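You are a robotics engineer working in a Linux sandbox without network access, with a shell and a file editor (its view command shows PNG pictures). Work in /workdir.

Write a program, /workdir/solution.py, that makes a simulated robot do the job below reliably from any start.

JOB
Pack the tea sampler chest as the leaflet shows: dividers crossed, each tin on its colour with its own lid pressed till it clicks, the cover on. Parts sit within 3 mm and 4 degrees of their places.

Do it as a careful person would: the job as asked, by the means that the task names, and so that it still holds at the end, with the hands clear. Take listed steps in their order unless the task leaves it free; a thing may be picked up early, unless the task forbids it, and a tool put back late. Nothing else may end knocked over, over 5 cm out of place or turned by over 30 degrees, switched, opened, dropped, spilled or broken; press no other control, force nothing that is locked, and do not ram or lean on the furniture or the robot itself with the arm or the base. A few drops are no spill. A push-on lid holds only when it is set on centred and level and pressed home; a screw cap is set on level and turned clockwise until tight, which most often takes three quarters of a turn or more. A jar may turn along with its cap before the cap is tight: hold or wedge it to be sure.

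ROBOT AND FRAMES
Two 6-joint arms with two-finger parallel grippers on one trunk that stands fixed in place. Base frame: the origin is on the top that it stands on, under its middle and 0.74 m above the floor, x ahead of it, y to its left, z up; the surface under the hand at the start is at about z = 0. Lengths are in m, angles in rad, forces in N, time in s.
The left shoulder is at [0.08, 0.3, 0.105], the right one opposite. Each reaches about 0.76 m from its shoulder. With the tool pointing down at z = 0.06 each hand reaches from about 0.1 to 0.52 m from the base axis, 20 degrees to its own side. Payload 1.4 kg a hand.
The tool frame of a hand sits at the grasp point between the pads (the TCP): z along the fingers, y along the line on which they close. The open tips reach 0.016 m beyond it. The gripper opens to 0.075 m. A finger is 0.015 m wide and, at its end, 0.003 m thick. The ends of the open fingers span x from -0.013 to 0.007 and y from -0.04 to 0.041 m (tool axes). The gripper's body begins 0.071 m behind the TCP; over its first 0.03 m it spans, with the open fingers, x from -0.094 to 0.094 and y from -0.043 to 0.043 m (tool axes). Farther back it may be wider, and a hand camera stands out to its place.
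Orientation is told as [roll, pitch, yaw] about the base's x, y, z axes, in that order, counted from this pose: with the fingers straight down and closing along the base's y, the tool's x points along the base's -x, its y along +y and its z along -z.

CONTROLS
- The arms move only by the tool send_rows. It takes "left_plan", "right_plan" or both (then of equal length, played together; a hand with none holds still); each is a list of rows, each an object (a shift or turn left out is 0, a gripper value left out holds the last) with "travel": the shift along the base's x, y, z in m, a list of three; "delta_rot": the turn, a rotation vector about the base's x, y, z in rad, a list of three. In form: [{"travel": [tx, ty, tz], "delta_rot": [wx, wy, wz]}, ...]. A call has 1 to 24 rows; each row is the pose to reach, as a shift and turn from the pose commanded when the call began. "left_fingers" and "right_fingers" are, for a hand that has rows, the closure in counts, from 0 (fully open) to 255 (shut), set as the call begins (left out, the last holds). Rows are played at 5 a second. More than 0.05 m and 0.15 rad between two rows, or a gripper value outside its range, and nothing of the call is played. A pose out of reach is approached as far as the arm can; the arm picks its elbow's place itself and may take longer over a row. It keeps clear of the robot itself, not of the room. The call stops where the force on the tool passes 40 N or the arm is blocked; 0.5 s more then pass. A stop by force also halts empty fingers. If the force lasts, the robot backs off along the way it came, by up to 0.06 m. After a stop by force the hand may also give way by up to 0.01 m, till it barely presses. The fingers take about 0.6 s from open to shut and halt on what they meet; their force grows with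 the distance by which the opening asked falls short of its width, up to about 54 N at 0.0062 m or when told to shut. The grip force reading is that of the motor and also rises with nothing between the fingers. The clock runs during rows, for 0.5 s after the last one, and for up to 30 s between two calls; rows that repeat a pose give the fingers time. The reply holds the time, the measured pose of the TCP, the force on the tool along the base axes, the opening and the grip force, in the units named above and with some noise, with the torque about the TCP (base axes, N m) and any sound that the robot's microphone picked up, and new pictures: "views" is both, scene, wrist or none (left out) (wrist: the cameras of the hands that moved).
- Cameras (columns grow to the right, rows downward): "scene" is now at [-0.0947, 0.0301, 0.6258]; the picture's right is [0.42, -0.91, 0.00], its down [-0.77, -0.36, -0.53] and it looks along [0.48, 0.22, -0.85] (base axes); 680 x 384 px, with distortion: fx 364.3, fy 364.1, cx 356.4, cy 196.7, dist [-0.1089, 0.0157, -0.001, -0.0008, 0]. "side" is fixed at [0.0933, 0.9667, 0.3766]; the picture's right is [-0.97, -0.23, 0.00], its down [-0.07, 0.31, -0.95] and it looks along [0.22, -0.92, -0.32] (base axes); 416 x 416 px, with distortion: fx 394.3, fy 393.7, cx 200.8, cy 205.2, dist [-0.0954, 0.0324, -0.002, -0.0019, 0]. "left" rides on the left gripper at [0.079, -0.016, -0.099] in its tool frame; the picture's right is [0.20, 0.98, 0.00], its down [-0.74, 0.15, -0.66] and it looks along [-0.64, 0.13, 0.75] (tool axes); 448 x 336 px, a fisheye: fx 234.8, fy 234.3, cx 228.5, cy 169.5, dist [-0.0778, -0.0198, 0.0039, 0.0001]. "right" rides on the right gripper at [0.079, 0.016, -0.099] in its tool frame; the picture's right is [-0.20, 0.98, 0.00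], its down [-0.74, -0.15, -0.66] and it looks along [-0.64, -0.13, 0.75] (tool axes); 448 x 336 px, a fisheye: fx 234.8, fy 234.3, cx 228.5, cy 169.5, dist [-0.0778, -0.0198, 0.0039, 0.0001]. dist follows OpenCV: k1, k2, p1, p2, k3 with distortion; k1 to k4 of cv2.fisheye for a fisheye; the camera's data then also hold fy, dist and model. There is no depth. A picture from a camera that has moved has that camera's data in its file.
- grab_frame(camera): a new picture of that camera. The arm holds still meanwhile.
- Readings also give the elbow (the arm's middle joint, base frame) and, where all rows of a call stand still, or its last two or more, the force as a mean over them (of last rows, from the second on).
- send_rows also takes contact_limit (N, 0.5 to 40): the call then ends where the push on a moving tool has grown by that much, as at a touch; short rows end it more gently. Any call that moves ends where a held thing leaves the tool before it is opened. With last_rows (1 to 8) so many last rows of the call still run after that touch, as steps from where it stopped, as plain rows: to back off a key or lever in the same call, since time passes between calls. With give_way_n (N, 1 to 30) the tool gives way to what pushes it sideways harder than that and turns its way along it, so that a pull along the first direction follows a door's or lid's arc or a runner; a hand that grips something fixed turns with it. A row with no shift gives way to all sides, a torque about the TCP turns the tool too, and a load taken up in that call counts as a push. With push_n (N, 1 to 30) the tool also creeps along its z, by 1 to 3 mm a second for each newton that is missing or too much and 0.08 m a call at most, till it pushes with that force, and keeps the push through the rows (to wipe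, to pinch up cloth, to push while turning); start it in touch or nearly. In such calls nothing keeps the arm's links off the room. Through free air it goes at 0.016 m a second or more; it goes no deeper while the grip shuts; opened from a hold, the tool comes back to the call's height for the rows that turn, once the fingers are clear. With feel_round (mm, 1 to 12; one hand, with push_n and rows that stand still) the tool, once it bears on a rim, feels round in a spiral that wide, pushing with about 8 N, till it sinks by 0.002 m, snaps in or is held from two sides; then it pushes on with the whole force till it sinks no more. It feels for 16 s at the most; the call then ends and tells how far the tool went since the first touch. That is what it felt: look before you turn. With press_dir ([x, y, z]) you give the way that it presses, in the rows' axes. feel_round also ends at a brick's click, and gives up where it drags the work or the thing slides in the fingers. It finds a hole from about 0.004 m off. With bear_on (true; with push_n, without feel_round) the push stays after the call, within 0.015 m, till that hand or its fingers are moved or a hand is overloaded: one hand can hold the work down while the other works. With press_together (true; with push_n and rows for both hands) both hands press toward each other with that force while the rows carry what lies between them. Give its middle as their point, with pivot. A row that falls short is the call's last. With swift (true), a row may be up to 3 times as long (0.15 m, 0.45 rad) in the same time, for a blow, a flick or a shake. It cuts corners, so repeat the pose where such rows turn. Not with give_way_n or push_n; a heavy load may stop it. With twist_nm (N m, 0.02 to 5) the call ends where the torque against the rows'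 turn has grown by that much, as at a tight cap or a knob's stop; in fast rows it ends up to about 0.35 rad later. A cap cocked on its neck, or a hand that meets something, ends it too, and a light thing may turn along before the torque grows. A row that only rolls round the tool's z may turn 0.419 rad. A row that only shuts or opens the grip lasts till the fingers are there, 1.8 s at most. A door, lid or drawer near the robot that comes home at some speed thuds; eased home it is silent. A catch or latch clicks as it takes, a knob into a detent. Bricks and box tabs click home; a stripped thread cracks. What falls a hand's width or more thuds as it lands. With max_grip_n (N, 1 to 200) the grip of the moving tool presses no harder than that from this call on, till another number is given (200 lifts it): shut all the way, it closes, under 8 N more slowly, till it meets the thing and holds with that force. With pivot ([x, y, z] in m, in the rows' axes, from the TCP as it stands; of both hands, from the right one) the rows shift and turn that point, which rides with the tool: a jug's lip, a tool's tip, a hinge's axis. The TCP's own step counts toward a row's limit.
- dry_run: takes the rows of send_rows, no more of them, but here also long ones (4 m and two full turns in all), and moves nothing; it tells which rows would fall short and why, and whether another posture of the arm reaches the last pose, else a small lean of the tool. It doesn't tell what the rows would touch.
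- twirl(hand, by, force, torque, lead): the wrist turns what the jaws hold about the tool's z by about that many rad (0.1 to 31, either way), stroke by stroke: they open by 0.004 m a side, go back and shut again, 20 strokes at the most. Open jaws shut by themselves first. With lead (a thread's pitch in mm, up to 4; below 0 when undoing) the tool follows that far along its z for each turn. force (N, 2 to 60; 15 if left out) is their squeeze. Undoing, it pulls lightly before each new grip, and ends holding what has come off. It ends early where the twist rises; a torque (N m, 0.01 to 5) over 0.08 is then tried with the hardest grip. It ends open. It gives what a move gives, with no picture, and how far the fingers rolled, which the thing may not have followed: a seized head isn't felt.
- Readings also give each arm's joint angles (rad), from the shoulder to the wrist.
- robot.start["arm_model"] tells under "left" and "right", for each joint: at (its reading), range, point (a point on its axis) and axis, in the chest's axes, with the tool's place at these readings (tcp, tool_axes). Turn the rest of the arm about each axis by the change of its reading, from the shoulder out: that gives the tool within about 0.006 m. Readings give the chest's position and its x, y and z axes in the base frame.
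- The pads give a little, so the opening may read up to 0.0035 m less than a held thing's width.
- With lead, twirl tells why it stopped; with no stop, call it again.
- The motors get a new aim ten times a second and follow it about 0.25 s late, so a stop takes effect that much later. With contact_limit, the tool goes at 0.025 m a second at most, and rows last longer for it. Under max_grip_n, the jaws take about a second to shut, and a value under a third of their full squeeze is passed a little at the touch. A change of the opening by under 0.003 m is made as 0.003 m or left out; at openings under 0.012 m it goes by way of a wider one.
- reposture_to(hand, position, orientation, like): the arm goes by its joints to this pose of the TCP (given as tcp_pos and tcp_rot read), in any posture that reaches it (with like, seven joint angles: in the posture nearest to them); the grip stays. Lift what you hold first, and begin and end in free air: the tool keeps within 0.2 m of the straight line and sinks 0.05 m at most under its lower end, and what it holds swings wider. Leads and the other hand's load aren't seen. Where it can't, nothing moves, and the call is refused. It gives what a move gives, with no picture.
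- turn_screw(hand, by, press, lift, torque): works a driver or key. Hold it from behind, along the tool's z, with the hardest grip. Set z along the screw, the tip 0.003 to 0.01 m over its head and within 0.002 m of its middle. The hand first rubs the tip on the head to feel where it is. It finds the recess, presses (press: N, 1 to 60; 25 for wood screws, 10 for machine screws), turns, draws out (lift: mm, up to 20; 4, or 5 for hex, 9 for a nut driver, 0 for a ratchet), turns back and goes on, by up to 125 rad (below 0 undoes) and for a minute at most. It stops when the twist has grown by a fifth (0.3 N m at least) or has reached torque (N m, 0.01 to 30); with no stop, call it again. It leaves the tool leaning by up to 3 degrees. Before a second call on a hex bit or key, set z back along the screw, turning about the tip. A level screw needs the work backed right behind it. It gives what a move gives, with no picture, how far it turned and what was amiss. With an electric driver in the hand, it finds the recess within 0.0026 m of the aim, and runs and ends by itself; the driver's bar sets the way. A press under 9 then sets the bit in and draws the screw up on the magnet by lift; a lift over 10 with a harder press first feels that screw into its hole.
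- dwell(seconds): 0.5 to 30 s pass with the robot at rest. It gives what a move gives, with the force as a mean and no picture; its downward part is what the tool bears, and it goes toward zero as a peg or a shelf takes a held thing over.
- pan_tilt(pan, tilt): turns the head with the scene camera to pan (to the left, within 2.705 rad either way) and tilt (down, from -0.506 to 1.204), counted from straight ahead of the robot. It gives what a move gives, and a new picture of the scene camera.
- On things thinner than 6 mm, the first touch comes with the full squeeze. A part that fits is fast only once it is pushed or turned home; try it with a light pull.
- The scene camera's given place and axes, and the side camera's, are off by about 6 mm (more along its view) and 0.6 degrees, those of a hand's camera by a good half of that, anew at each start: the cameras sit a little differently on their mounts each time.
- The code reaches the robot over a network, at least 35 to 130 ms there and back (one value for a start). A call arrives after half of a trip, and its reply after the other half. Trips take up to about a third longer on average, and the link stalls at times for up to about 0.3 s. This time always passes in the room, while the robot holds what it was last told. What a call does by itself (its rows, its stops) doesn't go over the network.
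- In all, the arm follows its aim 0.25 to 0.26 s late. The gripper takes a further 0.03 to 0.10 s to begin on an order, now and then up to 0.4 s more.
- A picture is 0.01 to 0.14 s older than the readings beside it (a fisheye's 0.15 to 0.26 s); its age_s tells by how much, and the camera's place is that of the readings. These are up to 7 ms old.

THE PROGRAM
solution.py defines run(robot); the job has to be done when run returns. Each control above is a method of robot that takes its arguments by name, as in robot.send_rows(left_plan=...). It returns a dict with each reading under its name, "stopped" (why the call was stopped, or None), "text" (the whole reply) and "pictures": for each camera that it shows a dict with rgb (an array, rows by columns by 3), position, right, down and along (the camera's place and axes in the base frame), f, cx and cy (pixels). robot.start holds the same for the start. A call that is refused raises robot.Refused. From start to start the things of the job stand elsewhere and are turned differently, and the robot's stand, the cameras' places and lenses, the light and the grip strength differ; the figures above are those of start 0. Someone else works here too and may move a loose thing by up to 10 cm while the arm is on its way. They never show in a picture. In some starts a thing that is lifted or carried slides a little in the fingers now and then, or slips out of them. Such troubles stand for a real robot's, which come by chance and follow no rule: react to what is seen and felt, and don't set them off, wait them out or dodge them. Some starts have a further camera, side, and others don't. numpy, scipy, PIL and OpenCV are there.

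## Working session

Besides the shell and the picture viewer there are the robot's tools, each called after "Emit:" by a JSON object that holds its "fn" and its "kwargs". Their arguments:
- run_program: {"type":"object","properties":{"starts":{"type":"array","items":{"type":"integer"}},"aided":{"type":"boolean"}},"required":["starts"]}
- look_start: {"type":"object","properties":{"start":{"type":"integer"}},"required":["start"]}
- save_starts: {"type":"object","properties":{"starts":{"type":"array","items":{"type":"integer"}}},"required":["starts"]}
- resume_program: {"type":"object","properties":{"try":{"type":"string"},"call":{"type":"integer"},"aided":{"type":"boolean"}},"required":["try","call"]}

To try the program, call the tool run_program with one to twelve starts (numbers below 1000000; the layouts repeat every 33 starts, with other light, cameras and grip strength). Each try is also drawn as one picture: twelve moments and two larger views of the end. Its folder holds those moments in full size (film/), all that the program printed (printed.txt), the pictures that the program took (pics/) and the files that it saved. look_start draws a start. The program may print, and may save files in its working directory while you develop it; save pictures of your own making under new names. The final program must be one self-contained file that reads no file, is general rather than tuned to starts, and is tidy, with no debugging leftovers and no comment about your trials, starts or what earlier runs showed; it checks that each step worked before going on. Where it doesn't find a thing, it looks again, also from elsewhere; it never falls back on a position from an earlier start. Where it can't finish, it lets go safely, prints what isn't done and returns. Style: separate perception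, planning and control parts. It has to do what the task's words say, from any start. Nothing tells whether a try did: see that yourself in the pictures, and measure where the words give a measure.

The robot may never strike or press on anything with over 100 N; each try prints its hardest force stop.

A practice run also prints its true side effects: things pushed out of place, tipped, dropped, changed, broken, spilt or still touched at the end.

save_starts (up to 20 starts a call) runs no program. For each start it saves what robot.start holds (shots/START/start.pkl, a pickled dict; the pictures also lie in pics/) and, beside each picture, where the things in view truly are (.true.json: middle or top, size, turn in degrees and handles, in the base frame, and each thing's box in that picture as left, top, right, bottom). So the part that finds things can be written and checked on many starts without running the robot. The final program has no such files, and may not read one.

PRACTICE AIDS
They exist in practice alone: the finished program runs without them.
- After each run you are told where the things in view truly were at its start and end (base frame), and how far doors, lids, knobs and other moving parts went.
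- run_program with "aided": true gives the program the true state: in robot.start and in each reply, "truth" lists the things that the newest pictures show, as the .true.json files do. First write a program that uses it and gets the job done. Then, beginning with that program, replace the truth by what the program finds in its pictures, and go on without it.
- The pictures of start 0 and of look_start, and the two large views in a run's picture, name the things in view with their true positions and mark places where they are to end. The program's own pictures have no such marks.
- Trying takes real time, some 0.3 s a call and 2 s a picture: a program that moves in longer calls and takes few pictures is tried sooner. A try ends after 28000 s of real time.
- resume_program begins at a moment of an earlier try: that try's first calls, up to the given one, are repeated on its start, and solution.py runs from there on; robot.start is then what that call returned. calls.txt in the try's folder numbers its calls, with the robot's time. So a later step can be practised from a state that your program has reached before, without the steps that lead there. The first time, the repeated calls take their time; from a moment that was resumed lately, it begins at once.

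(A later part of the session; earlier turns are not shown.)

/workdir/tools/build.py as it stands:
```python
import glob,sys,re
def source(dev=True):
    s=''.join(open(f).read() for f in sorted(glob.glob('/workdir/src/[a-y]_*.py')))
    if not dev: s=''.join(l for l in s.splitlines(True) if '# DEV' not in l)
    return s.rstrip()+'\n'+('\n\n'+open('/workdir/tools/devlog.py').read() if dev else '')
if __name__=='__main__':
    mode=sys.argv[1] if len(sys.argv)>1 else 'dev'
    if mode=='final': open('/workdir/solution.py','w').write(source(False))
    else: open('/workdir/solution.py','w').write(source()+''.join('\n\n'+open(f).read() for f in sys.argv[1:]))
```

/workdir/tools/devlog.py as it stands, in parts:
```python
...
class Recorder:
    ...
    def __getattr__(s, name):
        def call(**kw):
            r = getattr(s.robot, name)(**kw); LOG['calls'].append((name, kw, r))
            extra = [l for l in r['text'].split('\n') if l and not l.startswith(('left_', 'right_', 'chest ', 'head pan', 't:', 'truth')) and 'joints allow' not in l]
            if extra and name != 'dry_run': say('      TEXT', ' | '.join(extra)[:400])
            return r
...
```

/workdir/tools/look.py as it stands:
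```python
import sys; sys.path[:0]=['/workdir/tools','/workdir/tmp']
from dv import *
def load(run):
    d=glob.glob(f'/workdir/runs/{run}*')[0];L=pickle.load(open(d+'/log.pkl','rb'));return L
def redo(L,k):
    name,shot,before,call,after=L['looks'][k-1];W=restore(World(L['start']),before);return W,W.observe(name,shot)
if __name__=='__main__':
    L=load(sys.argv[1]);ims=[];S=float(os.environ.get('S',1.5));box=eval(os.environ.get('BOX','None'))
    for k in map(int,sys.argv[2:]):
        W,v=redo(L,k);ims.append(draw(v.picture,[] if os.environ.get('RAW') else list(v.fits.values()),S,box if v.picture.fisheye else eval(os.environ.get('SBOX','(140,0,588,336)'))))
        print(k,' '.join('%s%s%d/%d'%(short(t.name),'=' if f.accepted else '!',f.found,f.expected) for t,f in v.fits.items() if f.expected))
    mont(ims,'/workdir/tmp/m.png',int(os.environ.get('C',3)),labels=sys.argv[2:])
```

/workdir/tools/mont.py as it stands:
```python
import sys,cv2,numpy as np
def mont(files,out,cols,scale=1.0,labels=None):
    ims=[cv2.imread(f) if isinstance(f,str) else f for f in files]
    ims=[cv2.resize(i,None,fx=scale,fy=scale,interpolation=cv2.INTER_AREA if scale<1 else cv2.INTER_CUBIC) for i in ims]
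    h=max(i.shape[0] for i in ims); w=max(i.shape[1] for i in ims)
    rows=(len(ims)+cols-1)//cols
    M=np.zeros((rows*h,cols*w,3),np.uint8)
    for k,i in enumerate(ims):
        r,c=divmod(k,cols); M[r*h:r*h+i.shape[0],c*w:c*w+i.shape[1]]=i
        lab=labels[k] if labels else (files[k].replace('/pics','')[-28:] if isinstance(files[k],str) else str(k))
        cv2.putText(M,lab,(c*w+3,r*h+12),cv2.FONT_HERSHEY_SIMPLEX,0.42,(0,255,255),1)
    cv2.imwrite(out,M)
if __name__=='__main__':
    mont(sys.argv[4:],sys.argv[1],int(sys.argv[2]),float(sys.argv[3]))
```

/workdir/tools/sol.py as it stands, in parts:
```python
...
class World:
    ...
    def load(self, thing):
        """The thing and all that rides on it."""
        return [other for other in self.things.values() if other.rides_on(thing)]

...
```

```bash
cd /workdir; for s in 53 86; do grep -v ' home \|truth\|lower' runs/036_start$s/notes.txt | cut -c1-220 | head -30; done; grep -v ' home \| look \|truth\|lower\|push' runs/036_start20/notes.txt | cut -c1-200
```

```text
[0/1]       look scene 
[5/2]       look scene che=473/551 cov=609/682 dd=56/86 blo=98/113 pd=9/20 gt=107/120 yt=119/123 bt=112/126 yl=83/90 bl=85/91 gl=88/92 rl=86/91
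[6/3]       look right che=462/538 cov=130/200 yt=116/126 gl=85/90 gt=76/92 dd=134/142 pd=71/78 blo=44/57 rl=90/94
[6/3]   survey ['leaflet', 'red tin']
[9/4]       look scene che=493/554 cov=618/682 dd=93/117 blo=104/107 pd=14/27 gt=110/123 yt=103/107 bt=114/124 yl=82/90 bl=81/89 gl=89/92 rl=89/93
[10/5]       look right che=423/479 cov=240/321 yt=33/36 gt=117/132 gl=41/61 yl=61/63 dd=139/144 pd=52/70 blo=77/90 rl=81/88 bl=90/92 bt=109/136
[10/5]   survey ['leaflet']
[16/6]       look scene che=507/555 cov=599/680 dd=40/68 blo=101/103 rt=18/18 gt=111/122 yt=120/122 bt=27/34 yl=83/90 bl=88/91 gl=89/93 rl=91/93
[17/7]       look left che=102/126 dd!32/74 bt=98/118 blo=77/99 pd=30/49 bl=41/49
[17/7]   survey ['leaflet']
[23/8]       look scene che=496/552 cov=600/680 dd=88/124 blo=96/106 pd=17/31 rt=92/109 gt=110/122 yt=119/123 bt=116/124 yl=84/89 bl=91/92 gl=90/90 rl=86/91
[23/8]   survey []
[24/9]       look scene lea!64/140 che=465/552 cov=620/682 dd=83/118 blo=93/109 pd=12/22 rt=46/61 gt=96/120 yt=116/121 bt=113/126 yl=81/90 bl=88/91 gl=88/92 rl=89/90
[24/9] dark divider left 50 11.6 seat [28.  -0.  24.6] 1 0
[30/10]       look scene lea!56/163 che=469/552 cov=617/682 blo=97/100 pd!8/19 rt=45/61 gt=98/120 yt=116/123 bt=68/71 yl=82/90 bl=89/91 gl=89/92 rl=89/90
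[30/11]       look left dd!19/65 blo=55/79 pd=37/51 cov=148/191
[30/11] Traceback (most recent call last):
  File "solution.py", line 1984, in run
    try: _run(Recorder(robot))
         ~~~~^^^^^^^^^^^^^^^^^
  File "solution.py", line 1914, in run
    Packer(robot).run()
    ~~~~~~~~~~~~~~~~~^^
  File "solution.py", line 1900, in run
    self.do_step(thing, seat)
    ~~~~~~~~~~~~^^^^^^^^^^^^^
  File "solution.py", line 1835, in do_step
    if self.take(arm, thing, plan):
       ~~~~~~~~~^^^^^^^^^^^^^^^^^^
  File "solution.py", line 1672, in take
[0/1]       look scene 
[5/2]       look scene che=515/565 cov=582/688 dd=45/85 blo=121/133 pd!9/27 gt=104/123 yt=118/124 bt=115/125 yl=84/89 bl=86/90 gl=87/90 rl=88/92
[6/3]       look right che=433/532 cov=148/221 yt=117/126 gl=84/90 gt=74/92 dd=127/143 pd=62/78 blo=40/55 rl=94/94
[6/3]   survey ['leaflet', 'red tin']
[9/4]       look scene che=512/556 cov=480/594 dd=102/123 blo=111/124 pd!12/30 gt=109/123 yt=101/106 bt=116/125 yl=81/88 bl=81/89 gl=89/91 rl=90/92
[10/5]       look right che=415/479 cov=198/324 yt=31/34 gt=116/132 gl=42/59 yl=58/60 dd=133/143 pd=54/69 blo=74/88 rl=80/88 bl=88/92 bt=102/134
[10/5]   survey ['leaflet']
[16/6]       look scene che=522/557 cov=581/685 dd=38/72 blo=118/135 rt=22/22 gt=108/124 yt=121/125 bt=34/37 yl=81/89 bl=86/89 gl=89/92 rl=87/93
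[17/7]       look left che=103/121 dd!33/74 bt=103/114 blo=79/97 pd=32/58 bl=43/50
[17/7]   survey ['leaflet']
[23/8]       look scene che=512/557 cov=574/686 dd=75/120 blo=101/120 pd!17/39 rt=103/110 gt=111/123 yt=114/123 bt=112/120 yl=83/89 bl=80/90 gl=84/90 rl=87/91
[24/9]       look right yt=94/106 gl=61/72
[24/9]   survey ['leaflet']
[28/10]       look scene che=464/512 rt=22/22 gt=115/124 yt=96/101 bt=115/125 yl=80/88 bl=83/89 gl=59/91 rl=88/93
[29/11]       look right che=429/520 cov=40/62 rt=32/37 gl=81/87 gt=90/101 dd=139/146 pd=63/72 blo=79/92 rl=86/91 yl=87/92 bl=89/93
[29/11]   survey ['leaflet']
[35/12]       look scene che=523/569 cov=599/685 dd=56/91 blo=120/134 pd!9/22 rt=18/18 gt=106/121 yt=121/124 yl=81/88 bl=84/88 gl=86/90 rl=88/91
[36/13]       look left che=409/475 cov=433/577 gt=115/129 rt=98/104 bl=84/90 yl=86/92 rl=41/44 yt=68/74 gl=61/64
[36/13]   survey ['leaflet']
[37/14]       look scene che=520/566 cov=594/686 dd=69/120 blo=117/133 pd!9/26 rt=81/95 gt=103/123 yt=116/124 yl=84/89 bl=86/90 gl=87/90 rl=89/91
[37/14] dark divider left 50 11.2 seat [28.  -0.  24.6] 1 0
[41/15]       look scene che=519/566 cov=601/686 dd=16/19 blo=113/120 pd!9/24 rt=81/95 gt=108/123 yt=118/124 bt=73/75 yl=83/89 bl=81/90 gl=86/90 rl=89/91
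[41/16]       look left dd!37/86 blo=45/65 pd=44/50 cov=149/189
[41/16] Traceback (most recent call last):
  File "solution.py", line 1984, in run
    try: _run(Recorder(robot))
         ~~~~^^^^^^^^^^^^^^^^^
  File "solution.py", line 1914, in run
    Packer(robot).run()
    ~~~~~~~~~~~~~~~~~^^
[6/3]   survey ['leaflet', 'red tin']
[10/5]   survey ['leaflet']
[17/7]   survey ['leaflet']
[23/8]   survey []
[24/9] dark divider left 50 11.6 seat [28.  -0.  24.6] 1 0
[36/13]   grip miss [ 0.  -0.3  1.   0.   0.1 -0.1]
[48/18]   aim [ 0.5 -0.1 36.7] [ 0.7 -0.  33.5 -1.6  2.6 -0.2]
[50/18]   down [ 1.7  0.  -1.7 -1.5  2.3 -0.2]
[54/19]   left [0. 0. 0. 0. 0. 0.] False
[54/19] pale divider left 55 26.9 seat [28.  -0.  24.9] 0 0
[62/23]   grip miss [ 0.1 -0.7  2.  -0.3 -0.1 -0.1]
[74/28]   aim [-0.3  0.  36.3] [ 0.   0.4 35.7  0.1  0.2  0.1]
[76/28]   down [-1.8 -1.6 -0.1 -0.5  0.3 -0.3]
[80/29]   left [ 0.  0.  0.  0.  0. -0.] False
[80/29] red tin right 40 6.1 seat [ 0.  0. 42.] 0 0
[91/33]   grip miss [ 0.2  0.6  1.8  0.3  0.1 -0.3]
[103/38]   aim [-0.6 -0.6 35.3] [-0.6 -1.2 35.6  0.2  0.3  0.1]
[115/39]   set [ 0.5 -0.6  2.1] [ 1.  -0.6  2.7  0.2  0.2 -0. ]
[118/40]   set [ 0.3 -0.6  0.9] [ 0.6 -1.   0.8  0.2  0.3  0. ]
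[121/41]   set [0.2 0.2 0.6] [ 0.7 -0.1  0.6  0.3  0.2  0.2]
[121/41]   down [ 0.7 -0.1  0.6  0.3  0.2  0.2]
[125/42]   left [-0.6  0.7  0.   0.   0.   0. ] False
[125/42] yellow tin right 30 3.8 seat [ 0.  0. 42.] 0 0
[133/46]   grip miss [-0.3  0.9 -3.1  0.  -0.1  0.6]
[144/51]   aim [ 0.3 -0.5 37.6] [ 0.5 -0.2 37.6 -0.  -0.1  0.2]
[148/52]   set [ 0.6 -0.2  1. ] [ 0.4 -0.8  1.7  0.5 -0.6  0.2]
[151/53]   set [ 0.5 -0.4  0.6] [ 0.4 -0.7  0.5  0.5 -0.4  0.2]
[151/53]   down [ 0.4 -0.7  0.5  0.5 -0.4  0.2]
[155/54]   left [ 1.5  0.5  0.   0.   0.  -0. ] False
[155/54] green tin left 30 5.5 seat [ 0.  0. 42.] 0 0
[166/58]   grip miss [-0.3 -1.1 -0.1 -0.4 -0.1 -0.1]
[176/63]   aim [-0.4  0.8 35.6] [-0.4  0.8 35.5  0.5 -0.  -0.1]
[180/64]   set [-0.1  0.6  0. ] [ 6.7 -3.  -6.6  3.1  4.2 -0.1]
[193/65]   set [ 3.9 -4.6 -1.2] [ 5.1 -6.7 -1.2 -0.8 -0.6 -0.5]
[206/66]   set [ 3.8 -5.1 -2.4] [ 5.1 -6.9 -2.4 -1.1 -0.7 -0.4]
[219/67]   set [ 4.1 -4.  -0.7] [ 4.3 -6.7 -0.3 -1.  -0.3 -0.3]
[219/67]   down [ 4.3 -6.7 -0.3 -1.  -0.3 -0.3]
[223/68]   left [-3.2 -1.6  0.   0.   0.   0. ] False
[223/68] green tin left 40 7.9 seat [ 0.  0. 42.] 0 0
[232/72]   grip miss [-1.1  0.9  0.2  0.4  0.1 -0.1]
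[243/77]   aim [ 0.   0.5 38.3] [-0.1  0.5 38.  -0.2  0.  -0.1]
[247/78]   set [0.2 0.1 2.4] [ 2.9 -2.3  2.  -0.6 -0.7 -0.1]
[255/79]   set [ 1.  -0.6  0.3] [ 2.1 -1.4  0.2 -0.6 -0.4  0.1]
[268/80]   set [ 1.7 -1.3 -0.1] [ 2.9 -1.8  0.  -0.4 -0.5 -0.3]
[281/81]   set [ 1.7 -2.3 -0.2] [ 2.6 -2.4 -0.1 -0.4 -0.3 -0.2]
[281/81]   down [ 2.6 -2.4 -0.1 -0.4 -0.3 -0.2]
[285/82]   left [-1.8  0.8  0.   0.   0.  -0. ] False
[285/82] green tin left 30 7.9 seat [ 0.  0. 42.] 0 0
[295/86]   grip miss [-0.4  0.3 -1.6  0.2  0.  -0.1]
[306/91]   aim [-0.1 -0.1 40.5] [-0.2 -0.1 40.6 -0.   0.  -0. ]
[310/92]   set [ 0.6 -0.3  0.1] [ 0.9 -0.3 -0.1 -0.1 -0.   0. ]
[313/93]   set [ 0.6 -0.2  0.3] [ 0.7 -0.1 -0.  -0.1 -0.1  0. ]
[313/93]   down [ 0.7 -0.1 -0.  -0.1 -0.1  0. ]
[317/94]   left [-0.2  0.2  0.   0.   0.   0. ] False
[317/94] blue tin left 30 3.8 seat [ 0.  0. 42.] 0 0
[325/98]   grip miss [ 0.1  0.1  0.4  0.2 -0.4 -0.2]
[338/103]   aim [ 0.6 -0.6 35.3] [ 0.5 -0.2 35.3  0.1 -0.1 -0.1]
[343/104]   set [ 0.7 -0.4  0.4] [ 0.9 -0.4  0.5  0.  -0.2 -0.2]
[345/105]   set [-0.4  0.6  0.4] [-0.5  0.7  0.4  0.3  0.1 -0.2]
[345/105]   down [-0.5  0.7  0.4  0.3  0.1 -0.2]
[349/106]   left [-1.8  0.8  0.   0.   0.  -0. ] False
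[349/106] red lid left 40 3.9 seat [0.  0.  6.5] 0 0
[357/110]   grip miss [-0.1  0.4 -2.7  0.1  0.  -0. ]
[362/111]       resync [ -3.3  21.2 -42.4  24.7   3.2   5.1]
[377/115]   aim [ 0.1 -0.7 12.5] [-0.  -0.4 12.2 -0.1  0.1  0.1]
[379/115]   down [ 0.5 -0.7  0.5 -0.2 -0.   0.1]
[383/116]   left [ 0.   0.   0.9 -0.1  0.   0. ] False
[397/117]       TEXT heard: snap | stops so far: 1 | stopped in row 3 (right hand): the arm was blocked (hand on something outside); the commanded pose is now the measured one
[397/117] SETBACK The red lid stopped in row 3 (right hand): the arm was blocked (hand on something outside); the commanded pose is now the measured one
[398/117]       TEXT stops so far: 1
[399/117]       TEXT stops so far: 1
[399/117] yellow lid right 30 1.8 seat [0.  0.  6.5] 0 0
[401/117]       TEXT stops so far: 1
[402/117]       TEXT stops so far: 1
[404/119]       TEXT stops so far: 1
[405/119]       TEXT stops so far: 1
[406/120]       TEXT stops so far: 1
[407/120]       TEXT stops so far: 1
[407/121]   grip miss [ 0.7  0.4  0.6  0.8 -0.3  0.1]
[408/121]       TEXT stops so far: 1
[409/121]       TEXT stops so far: 1
[410/121]       TEXT stops so far: 1
[412/122]       TEXT stops so far: 1
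[413/122]       TEXT stops so far: 1
[415/124]       TEXT stops so far: 1
[416/124]       TEXT stops so far: 1
[417/125]       TEXT stops so far: 1
[418/125]       TEXT stops so far: 1
[419/125]       TEXT stops so far: 1
[420/125]       TEXT stops so far: 1
[421/125]       TEXT stops so far: 1
[422/125]       TEXT stops so far: 1
[423/125]       TEXT stops so far: 1
[424/125]       TEXT stops so far: 1
[425/125]       TEXT stops so far: 1
[426/125]       TEXT stops so far: 1
[426/126]   aim [-0.  -0.7 13.8] [ 0.1 -0.6 13.9 -0.3 -0.5  0.2]
[427/126]       TEXT stops so far: 1
[428/126]       TEXT stops so far: 1
[428/126]   down [ 0.3 -0.5  0.7 -0.3 -0.5  0.3]
[429/126]       TEXT stops so far: 1
[430/126]       TEXT stops so far: 1
[431/126]       TEXT stops so far: 1
[432/126]       TEXT stops so far: 1
[432/127]   left [ 0.   0.   1.1  0.   0.  -0. ] False
[434/127]       TEXT stops so far: 1
[435/127]       TEXT stops so far: 1
[436/128]       TEXT stops so far: 1
[437/128]       TEXT stops so far: 1
[438/128]       TEXT stops so far: 1
[439/128]       TEXT stops so far: 1
[440/128]       TEXT stops so far: 1
[442/128]       TEXT stops so far: 1
[443/128]       TEXT stops so far: 1
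[444/128]       TEXT stops so far: 1
[445/128]       TEXT heard: snap | stops so far: 1
[446/128]       TEXT stops so far: 1
[447/128]       TEXT stops so far: 1
[448/128]       TEXT stops so far: 1
[448/129]   pressed True [1.2 0.  0. ] [-0.  -0.  47.7]
[448/129] red tin right 40 19.5 seat [ 0.  0. 42.] 0 0
[450/129]       TEXT stops so far: 1
[451/129]       TEXT stops so far: 1
[453/131]       TEXT stops so far: 1
[454/131]       TEXT stops so far: 1
[455/132]       TEXT stops so far: 1
[456/132]       TEXT stops so far: 1
[456/133]   grip miss [-0.4  0.8  1.4  0.2  0.4 -0.3]
[457/133]       TEXT stops so far: 1
[458/133]       TEXT stops so far: 1
[459/133]       TEXT stops so far: 1
[461/134]       TEXT stops so far: 1
[462/134]       TEXT stops so far: 1
[464/136]       TEXT stops so far: 1
[465/136]       TEXT stops so far: 1
[466/137]       TEXT stops so far: 1
[467/137]       TEXT stops so far: 1
[468/137]       TEXT stops so far: 1
[469/137]       TEXT stops so far: 1
[470/137]       TEXT stops so far: 1
[471/137]       TEXT stops so far: 1
[472/137]       TEXT stops so far: 1
[472/138]   aim [-1.3  0.1 39.3] [-0.6  0.3 38.7 -0.2 -0.1  0.1]
[473/138]       TEXT stops so far: 1
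[474/138]       TEXT stops so far: 1
[475/138]       TEXT stops so far: 1
[476/138]       TEXT stops so far: 1
[476/139]   set [-0.1  0.4 -0.1] [ 0.2  0.2  0.9 -0.2 -0.3  0.1]
[476/139]   down [ 0.2  0.2  0.9 -0.2 -0.3  0.1]
[477/139]       TEXT stops so far: 1
[478/139]       TEXT stops so far: 1
[479/139]       TEXT stops so far: 1
[480/139]       TEXT stops so far: 1
[480/140]   left [-0.9  0.4  0.   0.   0.   0. ] False
[480/140] green lid left 30 2.0 seat [0.  0.  6.5] 0 0
[482/140]       TEXT stops so far: 1
[482/140]       resync [ 43.5  18.   -7.9  19.4 -36.8 -21.9]
[484/140]       TEXT stops so far: 1
[485/140]       TEXT stops so far: 1
[486/140]       TEXT stops so far: 1
[488/142]       TEXT stops so far: 1
[489/142]       TEXT stops so far: 1
[490/143]       TEXT stops so far: 1
[491/143]       TEXT stops so far: 1
[492/144]       TEXT stops so far: 1
[493/144]       TEXT stops so far: 1
[494/144]       TEXT stops so far: 1
[495/144]       TEXT stops so far: 1
[496/144]       TEXT stops so far: 1
[497/144]       TEXT stops so far: 1
[497/144]   grip miss [-0.8 -2.   0.1 -0.7 -0.2  0.1]
[498/144]       TEXT stops so far: 1
[499/144]       TEXT stops so far: 1
[500/144]       TEXT stops so far: 1
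[502/145]       TEXT stops so far: 1
[503/145]       TEXT stops so far: 1
[505/147]       TEXT stops so far: 1
[506/147]       TEXT stops so far: 1
[507/148]       TEXT stops so far: 1
[508/148]       TEXT stops so far: 1
[509/148]       TEXT stops so far: 1
[510/148]       TEXT stops so far: 1
[511/148]       TEXT stops so far: 1
[511/149]   aim [-0.1 -0.6 11.9] [ 0.1 -0.3 11.9  0.1  0.  -0.2]
[512/149]       TEXT stops so far: 1
[513/149]       TEXT stops so far: 1
[513/149]   down [ 0.3 -0.4  0.6 -0.2 -0.4 -0.2]
[514/149]       TEXT stops so far: 1
[515/149]       TEXT stops so far: 1
[516/149]       TEXT stops so far: 1
[517/149]       TEXT stops so far: 1
[517/150]   left [ 0.  -0.   1.2  0.   0.2 -0. ] False
[519/150]       TEXT stops so far: 1
[520/150]       TEXT stops so far: 1
[521/151]       TEXT stops so far: 1
[523/151]       TEXT stops so far: 1
[524/151]       TEXT stops so far: 1
[525/151]       TEXT stops so far: 1
[526/151]       TEXT heard: snap | stops so far: 1
[527/151]       TEXT stops so far: 1
[528/151]       TEXT stops so far: 1
[529/151]       TEXT stops so far: 1
[529/152]   pressed True [-1.2  0.1  0. ] [ 0.   0.  47.7]
[529/152] blue lid left 20 0.9 seat [0.  0.  6.5] 0 0
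[531/152]       TEXT stops so far: 1
[532/152]       TEXT stops so far: 1
[534/154]       TEXT stops so far: 1
[535/154]       TEXT stops so far: 1
[536/155]       TEXT stops so far: 1
[537/155]       TEXT stops so far: 1
[538/156]       TEXT stops so far: 1
[538/156]   grip miss [-0.2 -1.1  0.2  0.1  0.2  0.5]
[539/156]       TEXT stops so far: 1
[540/156]       TEXT stops so far: 1
[541/156]       TEXT stops so far: 1
[543/157]       TEXT stops so far: 1
[544/157]       TEXT stops so far: 1
[546/159]       TEXT stops so far: 1
[547/159]       TEXT stops so far: 1
[548/160]       TEXT stops so far: 1
[549/160]       TEXT stops so far: 1
[550/160]       TEXT stops so far: 1
[551/160]       TEXT stops so far: 1
[552/160]       TEXT stops so far: 1
[552/161]   aim [ 0.1 -0.6 13.2] [-0.  -0.5 12.9 -0.1  0.1 -0.2]
[553/161]       TEXT stops so far: 1
[554/161]       TEXT stops so far: 1
[554/161]   down [-0.2 -0.4  0.4 -0.2 -0.1 -0.2]
[555/161]       TEXT stops so far: 1
[556/161]       TEXT stops so far: 1
[557/161]       TEXT stops so far: 1
[558/161]       TEXT stops so far: 1
[558/162]   left [ 0.  -0.   1.3  0.1  0.1 -0. ] False
[560/162]       TEXT stops so far: 1
[561/162]       TEXT stops so far: 1
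[562/163]       TEXT stops so far: 1
[564/163]       TEXT stops so far: 1
[565/163]       TEXT stops so far: 1
[566/163]       TEXT stops so far: 1
[567/163]       TEXT stops so far: 1
[568/163]       TEXT stops so far: 1
[569/163]       TEXT heard: snap | stops so far: 1
[570/163]       TEXT stops so far: 1
[571/163]       TEXT stops so far: 1
[572/163]       TEXT stops so far: 1
[572/164]   pressed True [-2.5  0.9  0. ] [ 0.  -0.  47.7]
[572/164] cover right 68 21.8 spot [-2.  0. 64.] 0 0
[574/164]       TEXT stops so far: 1
[575/164]       TEXT stops so far: 1
[577/164]       TEXT stops so far: 1
[578/164]       TEXT stops so far: 1
[578/166] blue tin left 30 7.4 seat [ 0.  0. 42.] 0 0
[580/166]       TEXT stops so far: 1
[582/166]       TEXT stops so far: 1
[583/166]       TEXT stops so far: 1
[584/166]       TEXT stops so far: 1
[586/168]       TEXT stops so far: 1
[587/168]       TEXT stops so far: 1
[588/169]       TEXT stops so far: 1
[589/169]       TEXT stops so far: 1
[589/170]   grip miss [ 0.7 -0.7 -2.6  0.1 -0.   0.2]
[590/170]       TEXT stops so far: 1
[591/170]       TEXT stops so far: 1
[592/170]       TEXT stops so far: 1
[594/171]       TEXT stops so far: 1
[595/171]       TEXT stops so far: 1
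[597/173]       TEXT stops so far: 1
[598/173]       TEXT stops so far: 1
[599/174]       TEXT stops so far: 1
[600/174]       TEXT stops so far: 1
[601/174]       TEXT stops so far: 1
[601/175]   aim [-0.5  0.7 36.5] [-0.6  0.8 36.7 -0.1 -0.   0.1]
[602/175]       TEXT stops so far: 1
[603/175]       TEXT stops so far: 1
[604/175]       TEXT stops so far: 1
[605/175]       TEXT stops so far: 1
[606/175]       TEXT stops so far: 1
[607/175]       TEXT stops so far: 1
[607/176]   set [-0.5  0.7 -0.2] [-1.8  1.   1.4  0.2 -0.4  0.1]
[608/176]       TEXT stops so far: 1
[609/176]       TEXT stops so far: 1
[610/176]       TEXT stops so far: 1
[611/176]       TEXT stops so far: 1
[611/177]   set [ 0.5 -0.6  1.7] [ 0.1 -0.   1.2 -0.4  0.3  0.1]
[611/177]   down [ 0.1 -0.   1.2 -0.4  0.3  0.1]
[612/177]       TEXT stops so far: 1
[613/177]       TEXT stops so far: 1
[614/177]       TEXT stops so far: 1
[615/177]       TEXT stops so far: 1
[615/178]   left [-1.6 -1.9  0.   0.   0.   0. ] False
[615/178] cover right 68 21.8 spot [-2.  0. 64.] 0 0
[617/178]       TEXT stops so far: 1
[618/178]       TEXT stops so far: 1
[620/178]       TEXT stops so far: 1
[621/178]       TEXT stops so far: 1
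[623/180]       TEXT stops so far: 1
[623/180]       resync [ -2.2 -24.5  19.9 -52.8   0.6  -8.6]
[624/180]       TEXT stops so far: 1
[625/181]       TEXT stops so far: 1
[627/181]       TEXT stops so far: 1
[627/181]       resync [-2.1  1.6 43.3  2.8  9.8 15.3]
[628/181]       TEXT stops so far: 1
[628/182]   survey []
[628/182] blue tin left 30 7.6 seat [ 0.  0. 42.] 0 0
[630/182]       TEXT stops so far: 1
[631/182]       TEXT stops so far: 1
[632/182]       TEXT stops so far: 1
[634/184]       TEXT stops so far: 1
[635/184]       TEXT stops so far: 1
[636/185]       TEXT stops so far: 1
[637/185]       TEXT stops so far: 1
[638/186]       TEXT stops so far: 1
[638/186]   grip miss [-0.8 -0.1 -0.2 -0.  -0.1  0.2]
[639/186]       TEXT stops so far: 1
[640/186]       TEXT stops so far: 1
[641/186]       TEXT stops so far: 1
[643/187]       TEXT stops so far: 1
[644/187]       TEXT stops so far: 1
[646/189]       TEXT stops so far: 1
[647/189]       TEXT stops so far: 1
[648/190]       TEXT stops so far: 1
[649/190]       TEXT stops so far: 1
[650/190]       TEXT stops so far: 1
[650/191]   aim [ 0.7  0.2 37. ] [ 0.6  0.2 37.3 -0.1 -0.1 -0.1]
[651/191]       TEXT stops so far: 1
[652/191]       TEXT stops so far: 1
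[653/191]       TEXT stops so far: 1
[654/191]       TEXT stops so far: 1
[655/191]       TEXT stops so far: 1
[656/191]       TEXT stops so far: 1
[656/192]   set [0.6 0.2 1.6] [ 0.8  0.1  2.5 -0.3 -0.3 -0.1]
[656/192]   down [ 0.8  0.1  2.5 -0.3 -0.3 -0.1]
[657/192]       TEXT stops so far: 1
[658/192]       TEXT stops so far: 1
[659/192]       TEXT stops so far: 1
[660/192]       TEXT stops so far: 1
[660/193]   left [ 0.  -0.2  0.   0.   0.  -0. ] False
[660/193] cover right 68 22.3 spot [-2.  0. 64.] 0 0
[662/193]       TEXT stops so far: 1
[663/193]       TEXT stops so far: 1
[665/193]       TEXT stops so far: 1
[666/193]       TEXT stops so far: 1
[668/195]       TEXT stops so far: 1
[669/195]       TEXT stops so far: 1
[670/196]       TEXT stops so far: 1
[671/196]       TEXT stops so far: 1
[672/197]       TEXT stops so far: 1
[673/197]       TEXT stops so far: 1
[674/197]       TEXT stops so far: 1
[675/197]       TEXT stops so far: 1
[675/197]   grip miss [-0.4  1.  -2.8  0.1  0.2 -0.3]
[676/197]       TEXT stops so far: 1
[677/197]       TEXT stops so far: 1
[678/197]       TEXT stops so far: 1
[680/199]       TEXT stops so far: 1
[681/199]       TEXT stops so far: 1
[681/199]       resync [-11.3 -38.1  33.  -59.4 -43.2  65.8]
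[682/199]       TEXT stops so far: 1
[684/201]       TEXT stops so far: 1
[685/201]       TEXT stops so far: 1
[686/203]       TEXT stops so far: 1
[687/203]       TEXT stops so far: 1
[688/203]       TEXT stops so far: 1
[688/205]   set [-1.2 -1.2 -0. ] [-2.  -1.1  0.5 -0.6  0.2  0.4]
[688/205]   down [-2.  -1.1  0.5 -0.6  0.2  0.4]
[689/205]       TEXT stops so far: 1
[690/205]       TEXT stops so far: 1
[691/205]       TEXT stops so far: 1
[692/205]       TEXT stops so far: 1
[692/207]   left [-1.6 -0.9  0.   0.   0.   0.7] False
[692/207] red tin right 40 25.5 seat [ 0.  0. 42.] 0 0
[694/207]       TEXT stops so far: 1
[694/207]       resync [  14.5   55.2 -100.2  125.7    5.4  -16.1]
[694/207] SETBACK The red tin the right arm fell short
[694/207] red tin right 40 35.9 seat [ 0.  0. 42.] 0 0
[696/207]       TEXT stops so far: 1
[697/207]       TEXT stops so far: 1
[699/209]       TEXT stops so far: 1
[700/209]       TEXT stops so far: 1
[701/210]       TEXT stops so far: 1
[702/210]       TEXT stops so far: 1
[703/211]       TEXT stops so far: 1
[704/211]       TEXT stops so far: 1
[704/211]   grip miss [-0.6  0.3  0.1  0.  -0.3 -0.3]
[705/211]       TEXT stops so far: 1
[706/211]       TEXT stops so far: 1
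[707/211]       TEXT stops so far: 1
[709/212]       TEXT stops so far: 1
[710/212]       TEXT stops so far: 1
[712/214]       TEXT stops so far: 1
[713/214]       TEXT stops so far: 1
[714/215]       TEXT stops so far: 1
[715/215]       TEXT stops so far: 1
[716/215]       TEXT stops so far: 1
[716/216]   aim [-0.3  0.4 35.5] [-0.5  0.1 35.7 -0.1  0.1 -0.2]
[717/216]       TEXT stops so far: 1
[718/216]       TEXT stops so far: 1
[719/216]       TEXT stops so far: 1
[720/216]       TEXT stops so far: 1
[721/216]       TEXT stops so far: 1
[722/216]       TEXT stops so far: 1
[722/217]   set [-0.6 -0.   0.3] [-0.5  0.1  1.7 -0.1 -0.  -0.2]
[722/217]   down [-0.5  0.1  1.7 -0.1 -0.  -0.2]
[723/217]       TEXT stops so far: 1
[724/217]       TEXT stops so far: 1
[725/217]       TEXT stops so far: 1
[726/217]       TEXT stops so far: 1
[726/218]   left [-1.2 -0.6  0.   0.   0.   0. ] False
[726/218] cover right 30 2.8 seat [ 0.  0. 60.] 0 0
[728/218]       TEXT stops so far: 1
[728/218]       resync [  0.2   3.5 -12.7  35.3 -50.1  28. ]
[729/218]       TEXT stops so far: 1
[731/220]       TEXT stops so far: 1
[732/220]       TEXT stops so far: 1
[733/221]       TEXT stops so far: 1
[734/221]       TEXT stops so far: 1
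[735/222]       TEXT stops so far: 1
[736/222]       TEXT stops so far: 1
[736/222]   grip miss [-0.1  0.1  1.  -0.1 -0.   0.2]
[737/222]       TEXT stops so far: 1
[738/222]       TEXT stops so far: 1
[739/222]       TEXT stops so far: 1
[741/224]       TEXT stops so far: 1
[742/224]       TEXT stops so far: 1
[744/226]       TEXT stops so far: 1
[745/226]       TEXT stops so far: 1
[746/228]       TEXT stops so far: 1
[747/228]       TEXT stops so far: 1
[748/228]       TEXT stops so far: 1
[749/228]       TEXT stops so far: 1
[750/228]       TEXT stops so far: 1
[751/228]       TEXT stops so far: 1
[752/228]       TEXT stops so far: 1
[753/228]       TEXT stops so far: 1
[754/228]       TEXT stops so far: 1
[755/228]       TEXT stops so far: 1
[756/228]       TEXT stops so far: 1
[757/228]       TEXT stops so far: 1
[758/228]       TEXT stops so far: 1
[758/230]   aim [ 1.1  0.2 14. ] [ 0.1 -1.  11.2 -0.4  0.  -0.2]
[759/230]       TEXT stops so far: 1
[760/230]       TEXT stops so far: 1
[761/230]       TEXT stops so far: 1
[762/230]       TEXT stops so far: 1
[763/230]       TEXT stops so far: 1
[764/230]       TEXT stops so far: 1
[764/232]   aim [-0.4 -0.6 14.1] [-0.6 -0.5 14.1 -0.3 -0.   0.2]
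[765/232]       TEXT stops so far: 1
[766/232]       TEXT stops so far: 1
[766/232]   down [ 0.4 -0.7  0.1 -0.5 -0.   0.2]
[767/232]       TEXT stops so far: 1
[768/232]       TEXT stops so far: 1
[769/232]       TEXT stops so far: 1
[770/232]       TEXT stops so far: 1
[770/234]   left [ 0.3 -0.4  0.   0.   0.   0.1] False
[772/234]       TEXT stops so far: 1
[772/234]       resync [ 77.9 -10.5  -1.   38.7 -35.7 -55.2]
```

```bash
cd /workdir; sed -i "s/'t:', 'truth'))/'t:', 'truth', 'stops so far'))/" tools/devlog.py; cat > tmp/e20.py <<'E'
import sys,pickle; sys.path[:0]=['tools','tmp']
from dv import *
L=pickle.load(open(f'runs/{sys.argv[1]}/log.pkl','rb'))
np.set_printoptions(precision=3,suppress=True,linewidth=200)
for c in map(int,sys.argv[2:]):
  for i in (c-2,c-1):
    n,kw,r=L['calls'][i]
    side='left' if 'left_plan' in kw else 'right'
    rows=kw.get(side+'_plan',[])
    print(i+1,n,side,len(rows),'last',np.array(rows[-1]['travel']) if rows else '', 't',r.get('t'),'pos',r.get(side+'_tcp_pos'),'F',r.get(side+'_ft_force'),'q',np.array(r.get(side+'_joint angles',[])),r.get('stopped'))
    if n=='dry_run': print('    ',r['text'][:200])
E
python3 tmp/e20.py 036_start20 362 482 623 681 694 728 772; grep -c resync runs/035*/notes.txt
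```

```text
361 dry_run left 9 last [ 0.214  0.046 -0.009] t None pos None F None q [] None
     every row is in reach
362 send_rows left 11 last [ 0.214  0.046 -0.009] t 537.3 pos [0.5535, -0.0071, 0.102] F [-2.1, 1.9, -0.9] q [0.581 0.85  0.    0.808 0.822 1.719 0.234] None
481 dry_run right 18 last [-0.327 -0.294  0.078] t None pos None F None q [] None
     every row is in reach
482 send_rows right 20 last [-0.327 -0.294  0.078] t 706.0 pos [0.2308, -0.306, 0.1869] F [0.1, -0.2, 0.3] q [-0.042 -0.763  0.     2.119  1.154  1.553 -0.04 ] None
622 dry_run right 3 last [ 0.007  0.    -0.044] t None pos None F None q [] None
     every row is in reach
623 send_rows right 3 last [ 0.007  0.    -0.021] t 922.2 pos [0.7538, -0.1017, 0.1044] F [4.4, 1.7, 0.0] q [ 0.262  1.131  0.     0.642  0.143  1.478 -0.072] None
680 send_rows right 24 last [-0.52   0.058  0.042] t 1018.2 pos [0.2311, -0.0468, 0.1638] F [-0.7, -0.2, -0.7] q [ 1.33  -0.518  0.     2.419  0.276  2.382  0.518] None
681 send_rows right 1 last [0. 0. 0.] t 1019.0 pos [0.231, -0.0469, 0.1638] F [0.8, -0.9, -0.8] q [ 1.33  -0.518  0.     2.419  0.276  2.382  0.518] None
693 dry_run right 15 last [0.325 0.034 0.009] t None pos None F None q [] None
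     every row is in reach
694 send_rows right 17 last [0.325 0.034 0.009] t 1039.7 pos [0.5642, -0.0189, 0.1542] F [-2.7, -1.5, -0.9] q [ 0.457  0.705  0.     0.916  0.747  1.286 -0.41 ] None
727 dry_run right 13 last [-0.311 -0.033  0.051] t None pos None F None q [] None
     every row is in reach
728 send_rows right 15 last [-0.311 -0.033  0.051] t 1085.9 pos [0.247, -0.0409, 0.1639] F [0.9, 1.2, 1.0] q [ 0.972 -0.185  0.     1.902  0.843  1.695  0.284] None
771 dry_run right 18 last [-0.282 -0.315  0.035] t None pos None F None q [] None
     every row is in reach
772 send_rows right 20 last [-0.282 -0.315  0.035] t 1147.2 pos [0.2363, -0.3128, 0.1855] F [0.7, -0.4, 1.1] q [-0.075 -0.74   0.     2.119  1.134  1.55  -0.068] None
runs/035_start49/notes.txt:0
runs/035_start66/notes.txt:0
runs/035_start67/notes.txt:1
runs/035_start68/notes.txt:3
runs/035_start69/notes.txt:0
runs/035_start70/notes.txt:0
runs/035_start71/notes.txt:0
runs/035_start72/notes.txt:0
runs/035_start73/notes.txt:0
runs/035_start75/notes.txt:0
runs/035_start76/notes.txt:0
runs/035_start78/notes.txt:0
```

```bash
cd /workdir; cat > tmp/e21.py <<'E'
import sys,pickle,glob; sys.path[:0]=['tools','tmp']
import numpy as np
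np.set_printoptions(precision=0,suppress=True,linewidth=200)
for f in sorted(glob.glob(f'runs/{sys.argv[1]}/log.pkl')):
    L=pickle.load(open(f,'rb'))
    for side in ('left','right'):
        D=np.array([(l[2]['limbs'][side][3]-l[2]['limbs'][side][0])*1e3 for l in L['looks'] if l[0]==side])
        if len(sys.argv)>2:
            print(side)
            for l,d in zip([l for l in L['looks'] if l[0]==side],D): print('  ',l[3],d)
        elif len(D): print(f.split('/')[1],side[0],np.percentile(D,5,axis=0),np.percentile(D,95,axis=0))
E
python3 tmp/e21.py '035*'; python3 tmp/e21.py 036_start20 x | awk 'NR%3==1 || /left|right/'
```

```text
035_start49 l [ -3. -23. -12. -16.  -2.  -1.] [ 1. 11. 15.  6.  3.  3.]
035_start49 r [ -3. -14. -16. -14.  -3.  -6.] [ 5. 14. 12. 11.  2.  2.]
035_start66 l [ -2. -14. -16. -16.  -3.  -3.] [ 3. 12. 13.  8.  2.  2.]
035_start67 l [ -4. -26. -15. -19.  -6.  -3.] [ 3. 11. 29. 10.  3.  4.]
035_start67 r [ -1. -19. -15. -13.  -3.  -3.] [ 3. 12. 12.  7.  2.  3.]
035_start68 l [  1. -15. -34. -16.  -2.  -5.] [ 7. 19. 19. 22.  3. -0.]
035_start68 r [ -3. -15. -21. -11.  -1.  -2.] [ 1. 18. 13. 13.  3.  3.]
035_start69 r [ -2. -14. -16. -11.  -2.  -2.] [ 3. 13. 10.  8.  2.  2.]
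035_start70 l [ -3. -18. -14. -13.  -2.  -2.] [ 3. 11. 13.  8.  2.  4.]
035_start70 r [ -2. -16. -29. -10.  -3.  -4.] [ 3. 20.  8. 18.  1.  1.]
035_start71 l [ -2. -13. -13. -15.  -1.  -2.] [ 2. 12. 12.  6.  2.  2.]
035_start71 r [ -3. -15. -24. -10.  -2.  -3.] [ 2. 18.  7. 17.  2.  3.]
035_start72 l [ -1. -13. -15. -13.  -2.  -5.] [ 6. 11. 12. 11.  3.  2.]
035_start72 r [ -2. -19. -22.  -8.  -1.  -2.] [ 2. 16. 10. 14.  3.  3.]
035_start73 l [ -7. -25. -11. -24.  -2.  -1.] [ 3. 12. 21.  6. 10. 13.]
035_start73 r [ -3. -15. -18. -12.  -2.  -3.] [ 2. 15. 11. 12.  3.  3.]
035_start75 l [ -1. -17. -11. -14.  -2.  -3.] [ 3. 12.  9.  7.  2.  2.]
035_start75 r [ -2. -14. -14. -12.  -1.  -3.] [ 3. 12. 11. 11.  3.  2.]
035_start76 l [ -5. -15. -17. -13.  -2.  -2.] [ 1. 12. 13. 14.  3.  5.]
035_start76 r [-11. -12. -23. -16.  -5.  -4.] [ 2. 19. 14. 12.  7.  8.]
035_start78 l [ -0. -14. -17. -11.  -3.  -3.] [ 3. 17.  7.  9.  1.  2.]
035_start78 r [ -2. -16. -17. -10.  -3.  -4.] [ 2. 13. 10. 12.  4.  2.]
left
   33 [ 1. -6.  1. -5. -2. -1.]
   42 [  4.  21. -27.  13.  -2.  -0.]
   54 [  0. -12. -21.  13.   1.   0.]
   62 [-2. 13. -4.  3.  1.  0.]
   71 [ 2.  8.  7. -6. -1. -1.]
   161 [ 2. 12. -3. -3. -2. -3.]
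   169 [  0.  -9. -22.  12.  -1.  -1.]
   176 [  0. -16.  -3.  -5.  -1.  -0.]
   206 [-1.  7. -8. 25.  4. -0.]
   226 [  1. -10.  -6.   3.  -1.  -3.]
   235 [ -2.  -3. -15.   4.   1.  -0.]
   243 [  1. -13.   3. -11.  -1.  -1.]
   268 [-1.  6.  2. -1.  1.  0.]
   288 [  1.  14. -13.   9.   0.   0.]
   298 [ -1.  19. -34.  16.   2.  -1.]
   306 [  0. -11.  12. -18.   0.   1.]
   317 [ -1.  14. -19.   9.   2.  -0.]
   325 [ 1.  8.  3. -5.  0. -0.]
   334 [ -0. -13.  -3.  -7.   2.  -2.]
   345 [  0.  10.  -0. -11.   2.  -2.]
   355 [ 3.  7.  3. -3. -1. -4.]
   363 [  3.  -6.  18. -13.  -2.  -7.]
   383 [ 3.  5.  4.  2. -0. -3.]
   491 [-2. 16. -3.  1.  2. -0.]
   506 [ -5. -22.  17. -18.   1.  -1.]
   520 [-6.  8. -6.  5. -1. -2.]
   535 [-7. 10.  2. -3. -0.  2.]
   544 [ -5.  14. -12.   9.  -2.  -4.]
   558 [-4. 10. -9.  9. -3. -4.]
   584 [-4.  5. -6. 11. -2. -1.]
   592 [ -6.   7. -15.   8.  -1.  -3.]
   601 [ -5. -19.   8. -13.  -1.  -3.]
   615 [ -4. -18. -10.   6.  -0.  -4.]
   637 [ -5.   3.  16. -13.   0.  -2.]
   647 [ -3. -23.  12. -19.  -3.  -4.]
   660 [-3.  6. -8. 11. -2. -4.]
right
   10 [ -2.  11. -15.  -1.   2.   2.]
   91 [-1.  4.  3. -3.  5.  3.]
   100 [ -2. -17.  -6.  -6.   1.   2.]
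   118 [  0.   6.   3. -13.  -2.  -1.]
   128 [ 1. -7. 10.  8.  2.  1.]
   136 [ -0.   6. -18.  11.   1.  -1.]
   144 [ -2. -18.  13. -17.   1.   0.]
   155 [  1. -14.  -9.   5.  -1.  -1.]
   405 [ -7. -19.   7. -20.   2.   7.]
   413 [ -6.   9. -32.  -7.  18.  -1.]
   432 [ -9.  18. -44.   4.  21.   1.]
   451 [ -4.   1.   3. -42.  10.  -6.]
   459 [ -6.  12. -34. -16.  11.  -3.]
   472 [ -4. -22.   3. -44.   9.  -3.]
   578 [  -9.  -21.   55. -107.   10.  -12.]
   666 [ -7.  22.   6. -63.  10. -20.]
   678 [ -6.  17. -30. -86.  10. -22.]
   688 [ -6.  32.  -4. -83.  15. -19.]
   700 [ -6. -21.  13. -79.  12. -23.]
   710 [ -8.  -8.  22. -83.  13. -24.]
   722 [ -9.  -4.  18. -89.  15. -22.]
   732 [ -9. -13.  16. -84.  16. -19.]
   742 [ -5. -29.  14. -92.  42. -28.]
   764 [ -3. -31.  14. -97.  40. -36.]
```

```bash
cd /workdir; grep -v 'stops so far\| home ' runs/036_start20/notes.txt | awk -F'[][/]' '$2>=170 && $2<=250' | cut -c1-230 | head -50; cat tools/pair.py | head -30
```

```text
[172/60]       look scene lea=124/155 che=315/364 cov=523/606 blo=46/58 bt=26/26 yt=64/77 rt=54/59 yl=85/89 bl=86/88 gl=89/92 rl=88/92
[172/61]       look left che=184/195 cov=29/35 gt=96/131 blo=136/199 yt=99/102 rt=32/44
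[172/61]       truth gt [ 1.2 -1.1  0.4] yaw 0 tilt 1/2
[175/62]       look left che=191/228 cov=182/286 gt=79/114 blo=124/170 yt=99/101 rt=30/36
[175/62]       truth gt [ 1.2 -0.1 -0.4] yaw 0 tilt 0/1
[176/63]       look left che=192/227 cov=183/288 gt=78/114 blo=123/170 yt=99/101 rt=31/36
[176/63]       truth gt [ 1.  -0.1 -0.5] yaw 0 tilt 0/1
[176/63]   aim [-0.4  0.8 35.6] [-0.4  0.8 35.5  0.5 -0.  -0.1]
[177/63]   lower 26 [-1.3  1.2 22.2  0.6  0.2 -0.1]
[178/63]   lower 4 [-1.2  1.2  1.3  0.7  0.4 -0.1]
[180/64]       look left che=207/229 cov=229/377 gt!45/80 yt=104/106 blo=118/169 rt!8/24
[180/64]       truth gt [ 1.7 -0.4  0.1] yaw 0 tilt 1/1
[180/64]   set [-0.1  0.6  0. ] [ 6.7 -3.  -6.6  3.1  4.2 -0.1]
[193/65]       look left che=187/227 cov!179/303 gt=60/82 yt=90/96 blo=119/171 rt!9/25
[193/65]       truth pd [ 0.  -1.  -0.5] yaw 0 tilt 0/3 | gt [11.1 -6.9 -6.2] yaw 0 tilt 1/6
[193/65]   set [ 3.9 -4.6 -1.2] [ 5.1 -6.7 -1.2 -0.8 -0.6 -0.5]
[206/66]       look left che=190/221 cov=187/300 gt=59/82 yt=87/95 blo=122/172 rt!7/22
[206/66]       truth pd [ 0.   0.  -0.5] yaw -1 tilt 0/3 | gt [10.9 -5.8 -6.4] yaw 0 tilt 1/5
[206/66]   set [ 3.8 -5.1 -2.4] [ 5.1 -6.9 -2.4 -1.1 -0.7 -0.4]
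[219/67]       look left che=176/227 cov=188/307 gt=57/83 yt=88/97 blo=125/172 rt!8/23
[219/67]       truth gt [10.  -6.6 -6.3] yaw 0 tilt 1/5
[219/67]   set [ 4.1 -4.  -0.7] [ 4.3 -6.7 -0.3 -1.  -0.3 -0.3]
[219/67]   down [ 4.3 -6.7 -0.3 -1.  -0.3 -0.3]
[223/68]       look left che=184/220 cov=325/487 gt=84/89 blo=125/178 yt=97/99 rt=36/51
[223/68]   left [-3.2 -1.6  0.   0.   0.   0. ] False
[223/68] green tin left 40 7.9 seat [ 0.  0. 42.] 0 0
[226/69]       look scene lea=120/155 che=292/350 cov=511/608 blo=35/42 bt=99/111 yt=63/77 gt=66/74 rt=51/57 yl=85/89 bl=85/88 gl=89/92 rl=90/92
[226/70]       look left che=133/138 cov=373/559 gt=83/88 blo=135/198 yt=95/101 rt=51/66
[229/71]       look left che=185/219 cov=289/454 gt=79/87 yt=103/106 blo=118/169 rt=29/47
[231/72]       look left che=173/201 cov=165/254 gt=55/76 yt=62/78 rt=17/25 blo=122/164
[232/72]   grip miss [-1.1  0.9  0.2  0.4  0.1 -0.1]
[235/73]       look left che=164/180 gt=95/127 cov=64/72 blo=135/190 yt=94/100 rt=32/38
[235/73]       truth gt [-0.8 -0.4  0.7] yaw 0 tilt 3/1
[238/74]       look scene lea=114/156 che=292/360 cov=522/618 blo=30/38 bt=103/114 yt=60/77 rt=56/58 yl=83/89 bl=86/88 gl=90/91 rl=90/92
[238/75]       look left che=156/164 gt=89/128 cov=78/91 blo=133/196 yt=99/101 rt=36/41
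[238/75]       truth gt [-0.3 -0.   0.6] yaw 0 tilt 1/1
[241/76]       look left che=182/209 gt=95/127 cov=35/41 yt=101/105 blo=118/171 rt=25/35
[241/76]       truth gt [ 0.1 -0.6  0.2] yaw 0 tilt 0/1
[243/77]       look left che=177/215 gt=95/127 cov=31/34 yt=102/106 blo=114/170 rt=24/35
[243/77]       truth gt [-0.7  0.4  1. ] yaw 0 tilt 0/2
[243/77]   aim [ 0.   0.5 38.3] [-0.1  0.5 38.  -0.2  0.  -0.1]
[244/77]   lower 26 [-0.5  0.7 27.  -0.1  0.1 -0. ]
[245/77]   lower 4 [-1.3  0.9  4.5 -0.1  0.3 -0.1]
[247/78]       look left che=158/192 cov=84/97 gt=45/65 yt!42/76 rt=12/19 blo=118/160
[247/78]       truth gt [ 2.  -2.2 -0. ] yaw 0 tilt 1/2
[247/78]   set [0.2 0.1 2.4] [ 2.9 -2.3  2.  -0.6 -0.7 -0.1]
# overlay + raw crops for given RUN:look:x0,y0,x1,y1
from look import *
ims=[];labs=[];S=float(os.environ.get('S',3))
for a in sys.argv[1:]:
    run,k,*b=a.split(':');L=load(run);W,v=redo(L,int(k))
    if b and b[0] in W.things:
        t=W.things[b[0]];c=v.picture.project(carry(inverse(v.camera.world()),carry(t.world(),t.middle)));h=int(b[1]) if len(b)>1 else 70
        H,Wd=v.picture.rgb.shape[:2];x=int(np.clip(c[0]-h,0,Wd-2*h));y=int(np.clip(c[1]-h,0,H-2*h));box=(x,y,x+2*h,y+2*h);s=S*70/h
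    else: box=eval(b[0]) if b else None;s=S
    ims+=[draw(v.picture,list(v.fits.values()),s,box),draw(v.picture,[],s,box)];labs+=[a,'']
    print(a,' '.join('%s%s%d/%d'%(short(t.name),'=' if f.accepted else '!',f.found,f.expected) for t,f in v.fits.items() if f.expected))
mont(ims,'/workdir/tmp/m.png',int(os.environ.get('C',4)),labels=labs)
```

```bash
cd /workdir/tools; S=2.6 C=4 python3 pair.py "036_start20:62:green tin:85" "036_start20:63:green tin:85" "036_start20:64:green tin:85" "036_start20:77:green tin:85"
```

```text
036_start20:62:green tin:85 che=191/228 cov=182/286 gt=79/114 blo=124/170 yt=99/101 rt=30/36
036_start20:63:green tin:85 che=192/227 cov=183/288 gt=78/114 blo=123/170 yt=99/101 rt=31/36
036_start20:64:green tin:85 che=207/229 cov=229/377 gt!45/80 yt=104/106 blo=118/169 rt!8/24
036_start20:77:green tin:85 che=177/215 gt=95/127 cov=31/34 yt=102/106 blo=114/170 rt=24/35
```

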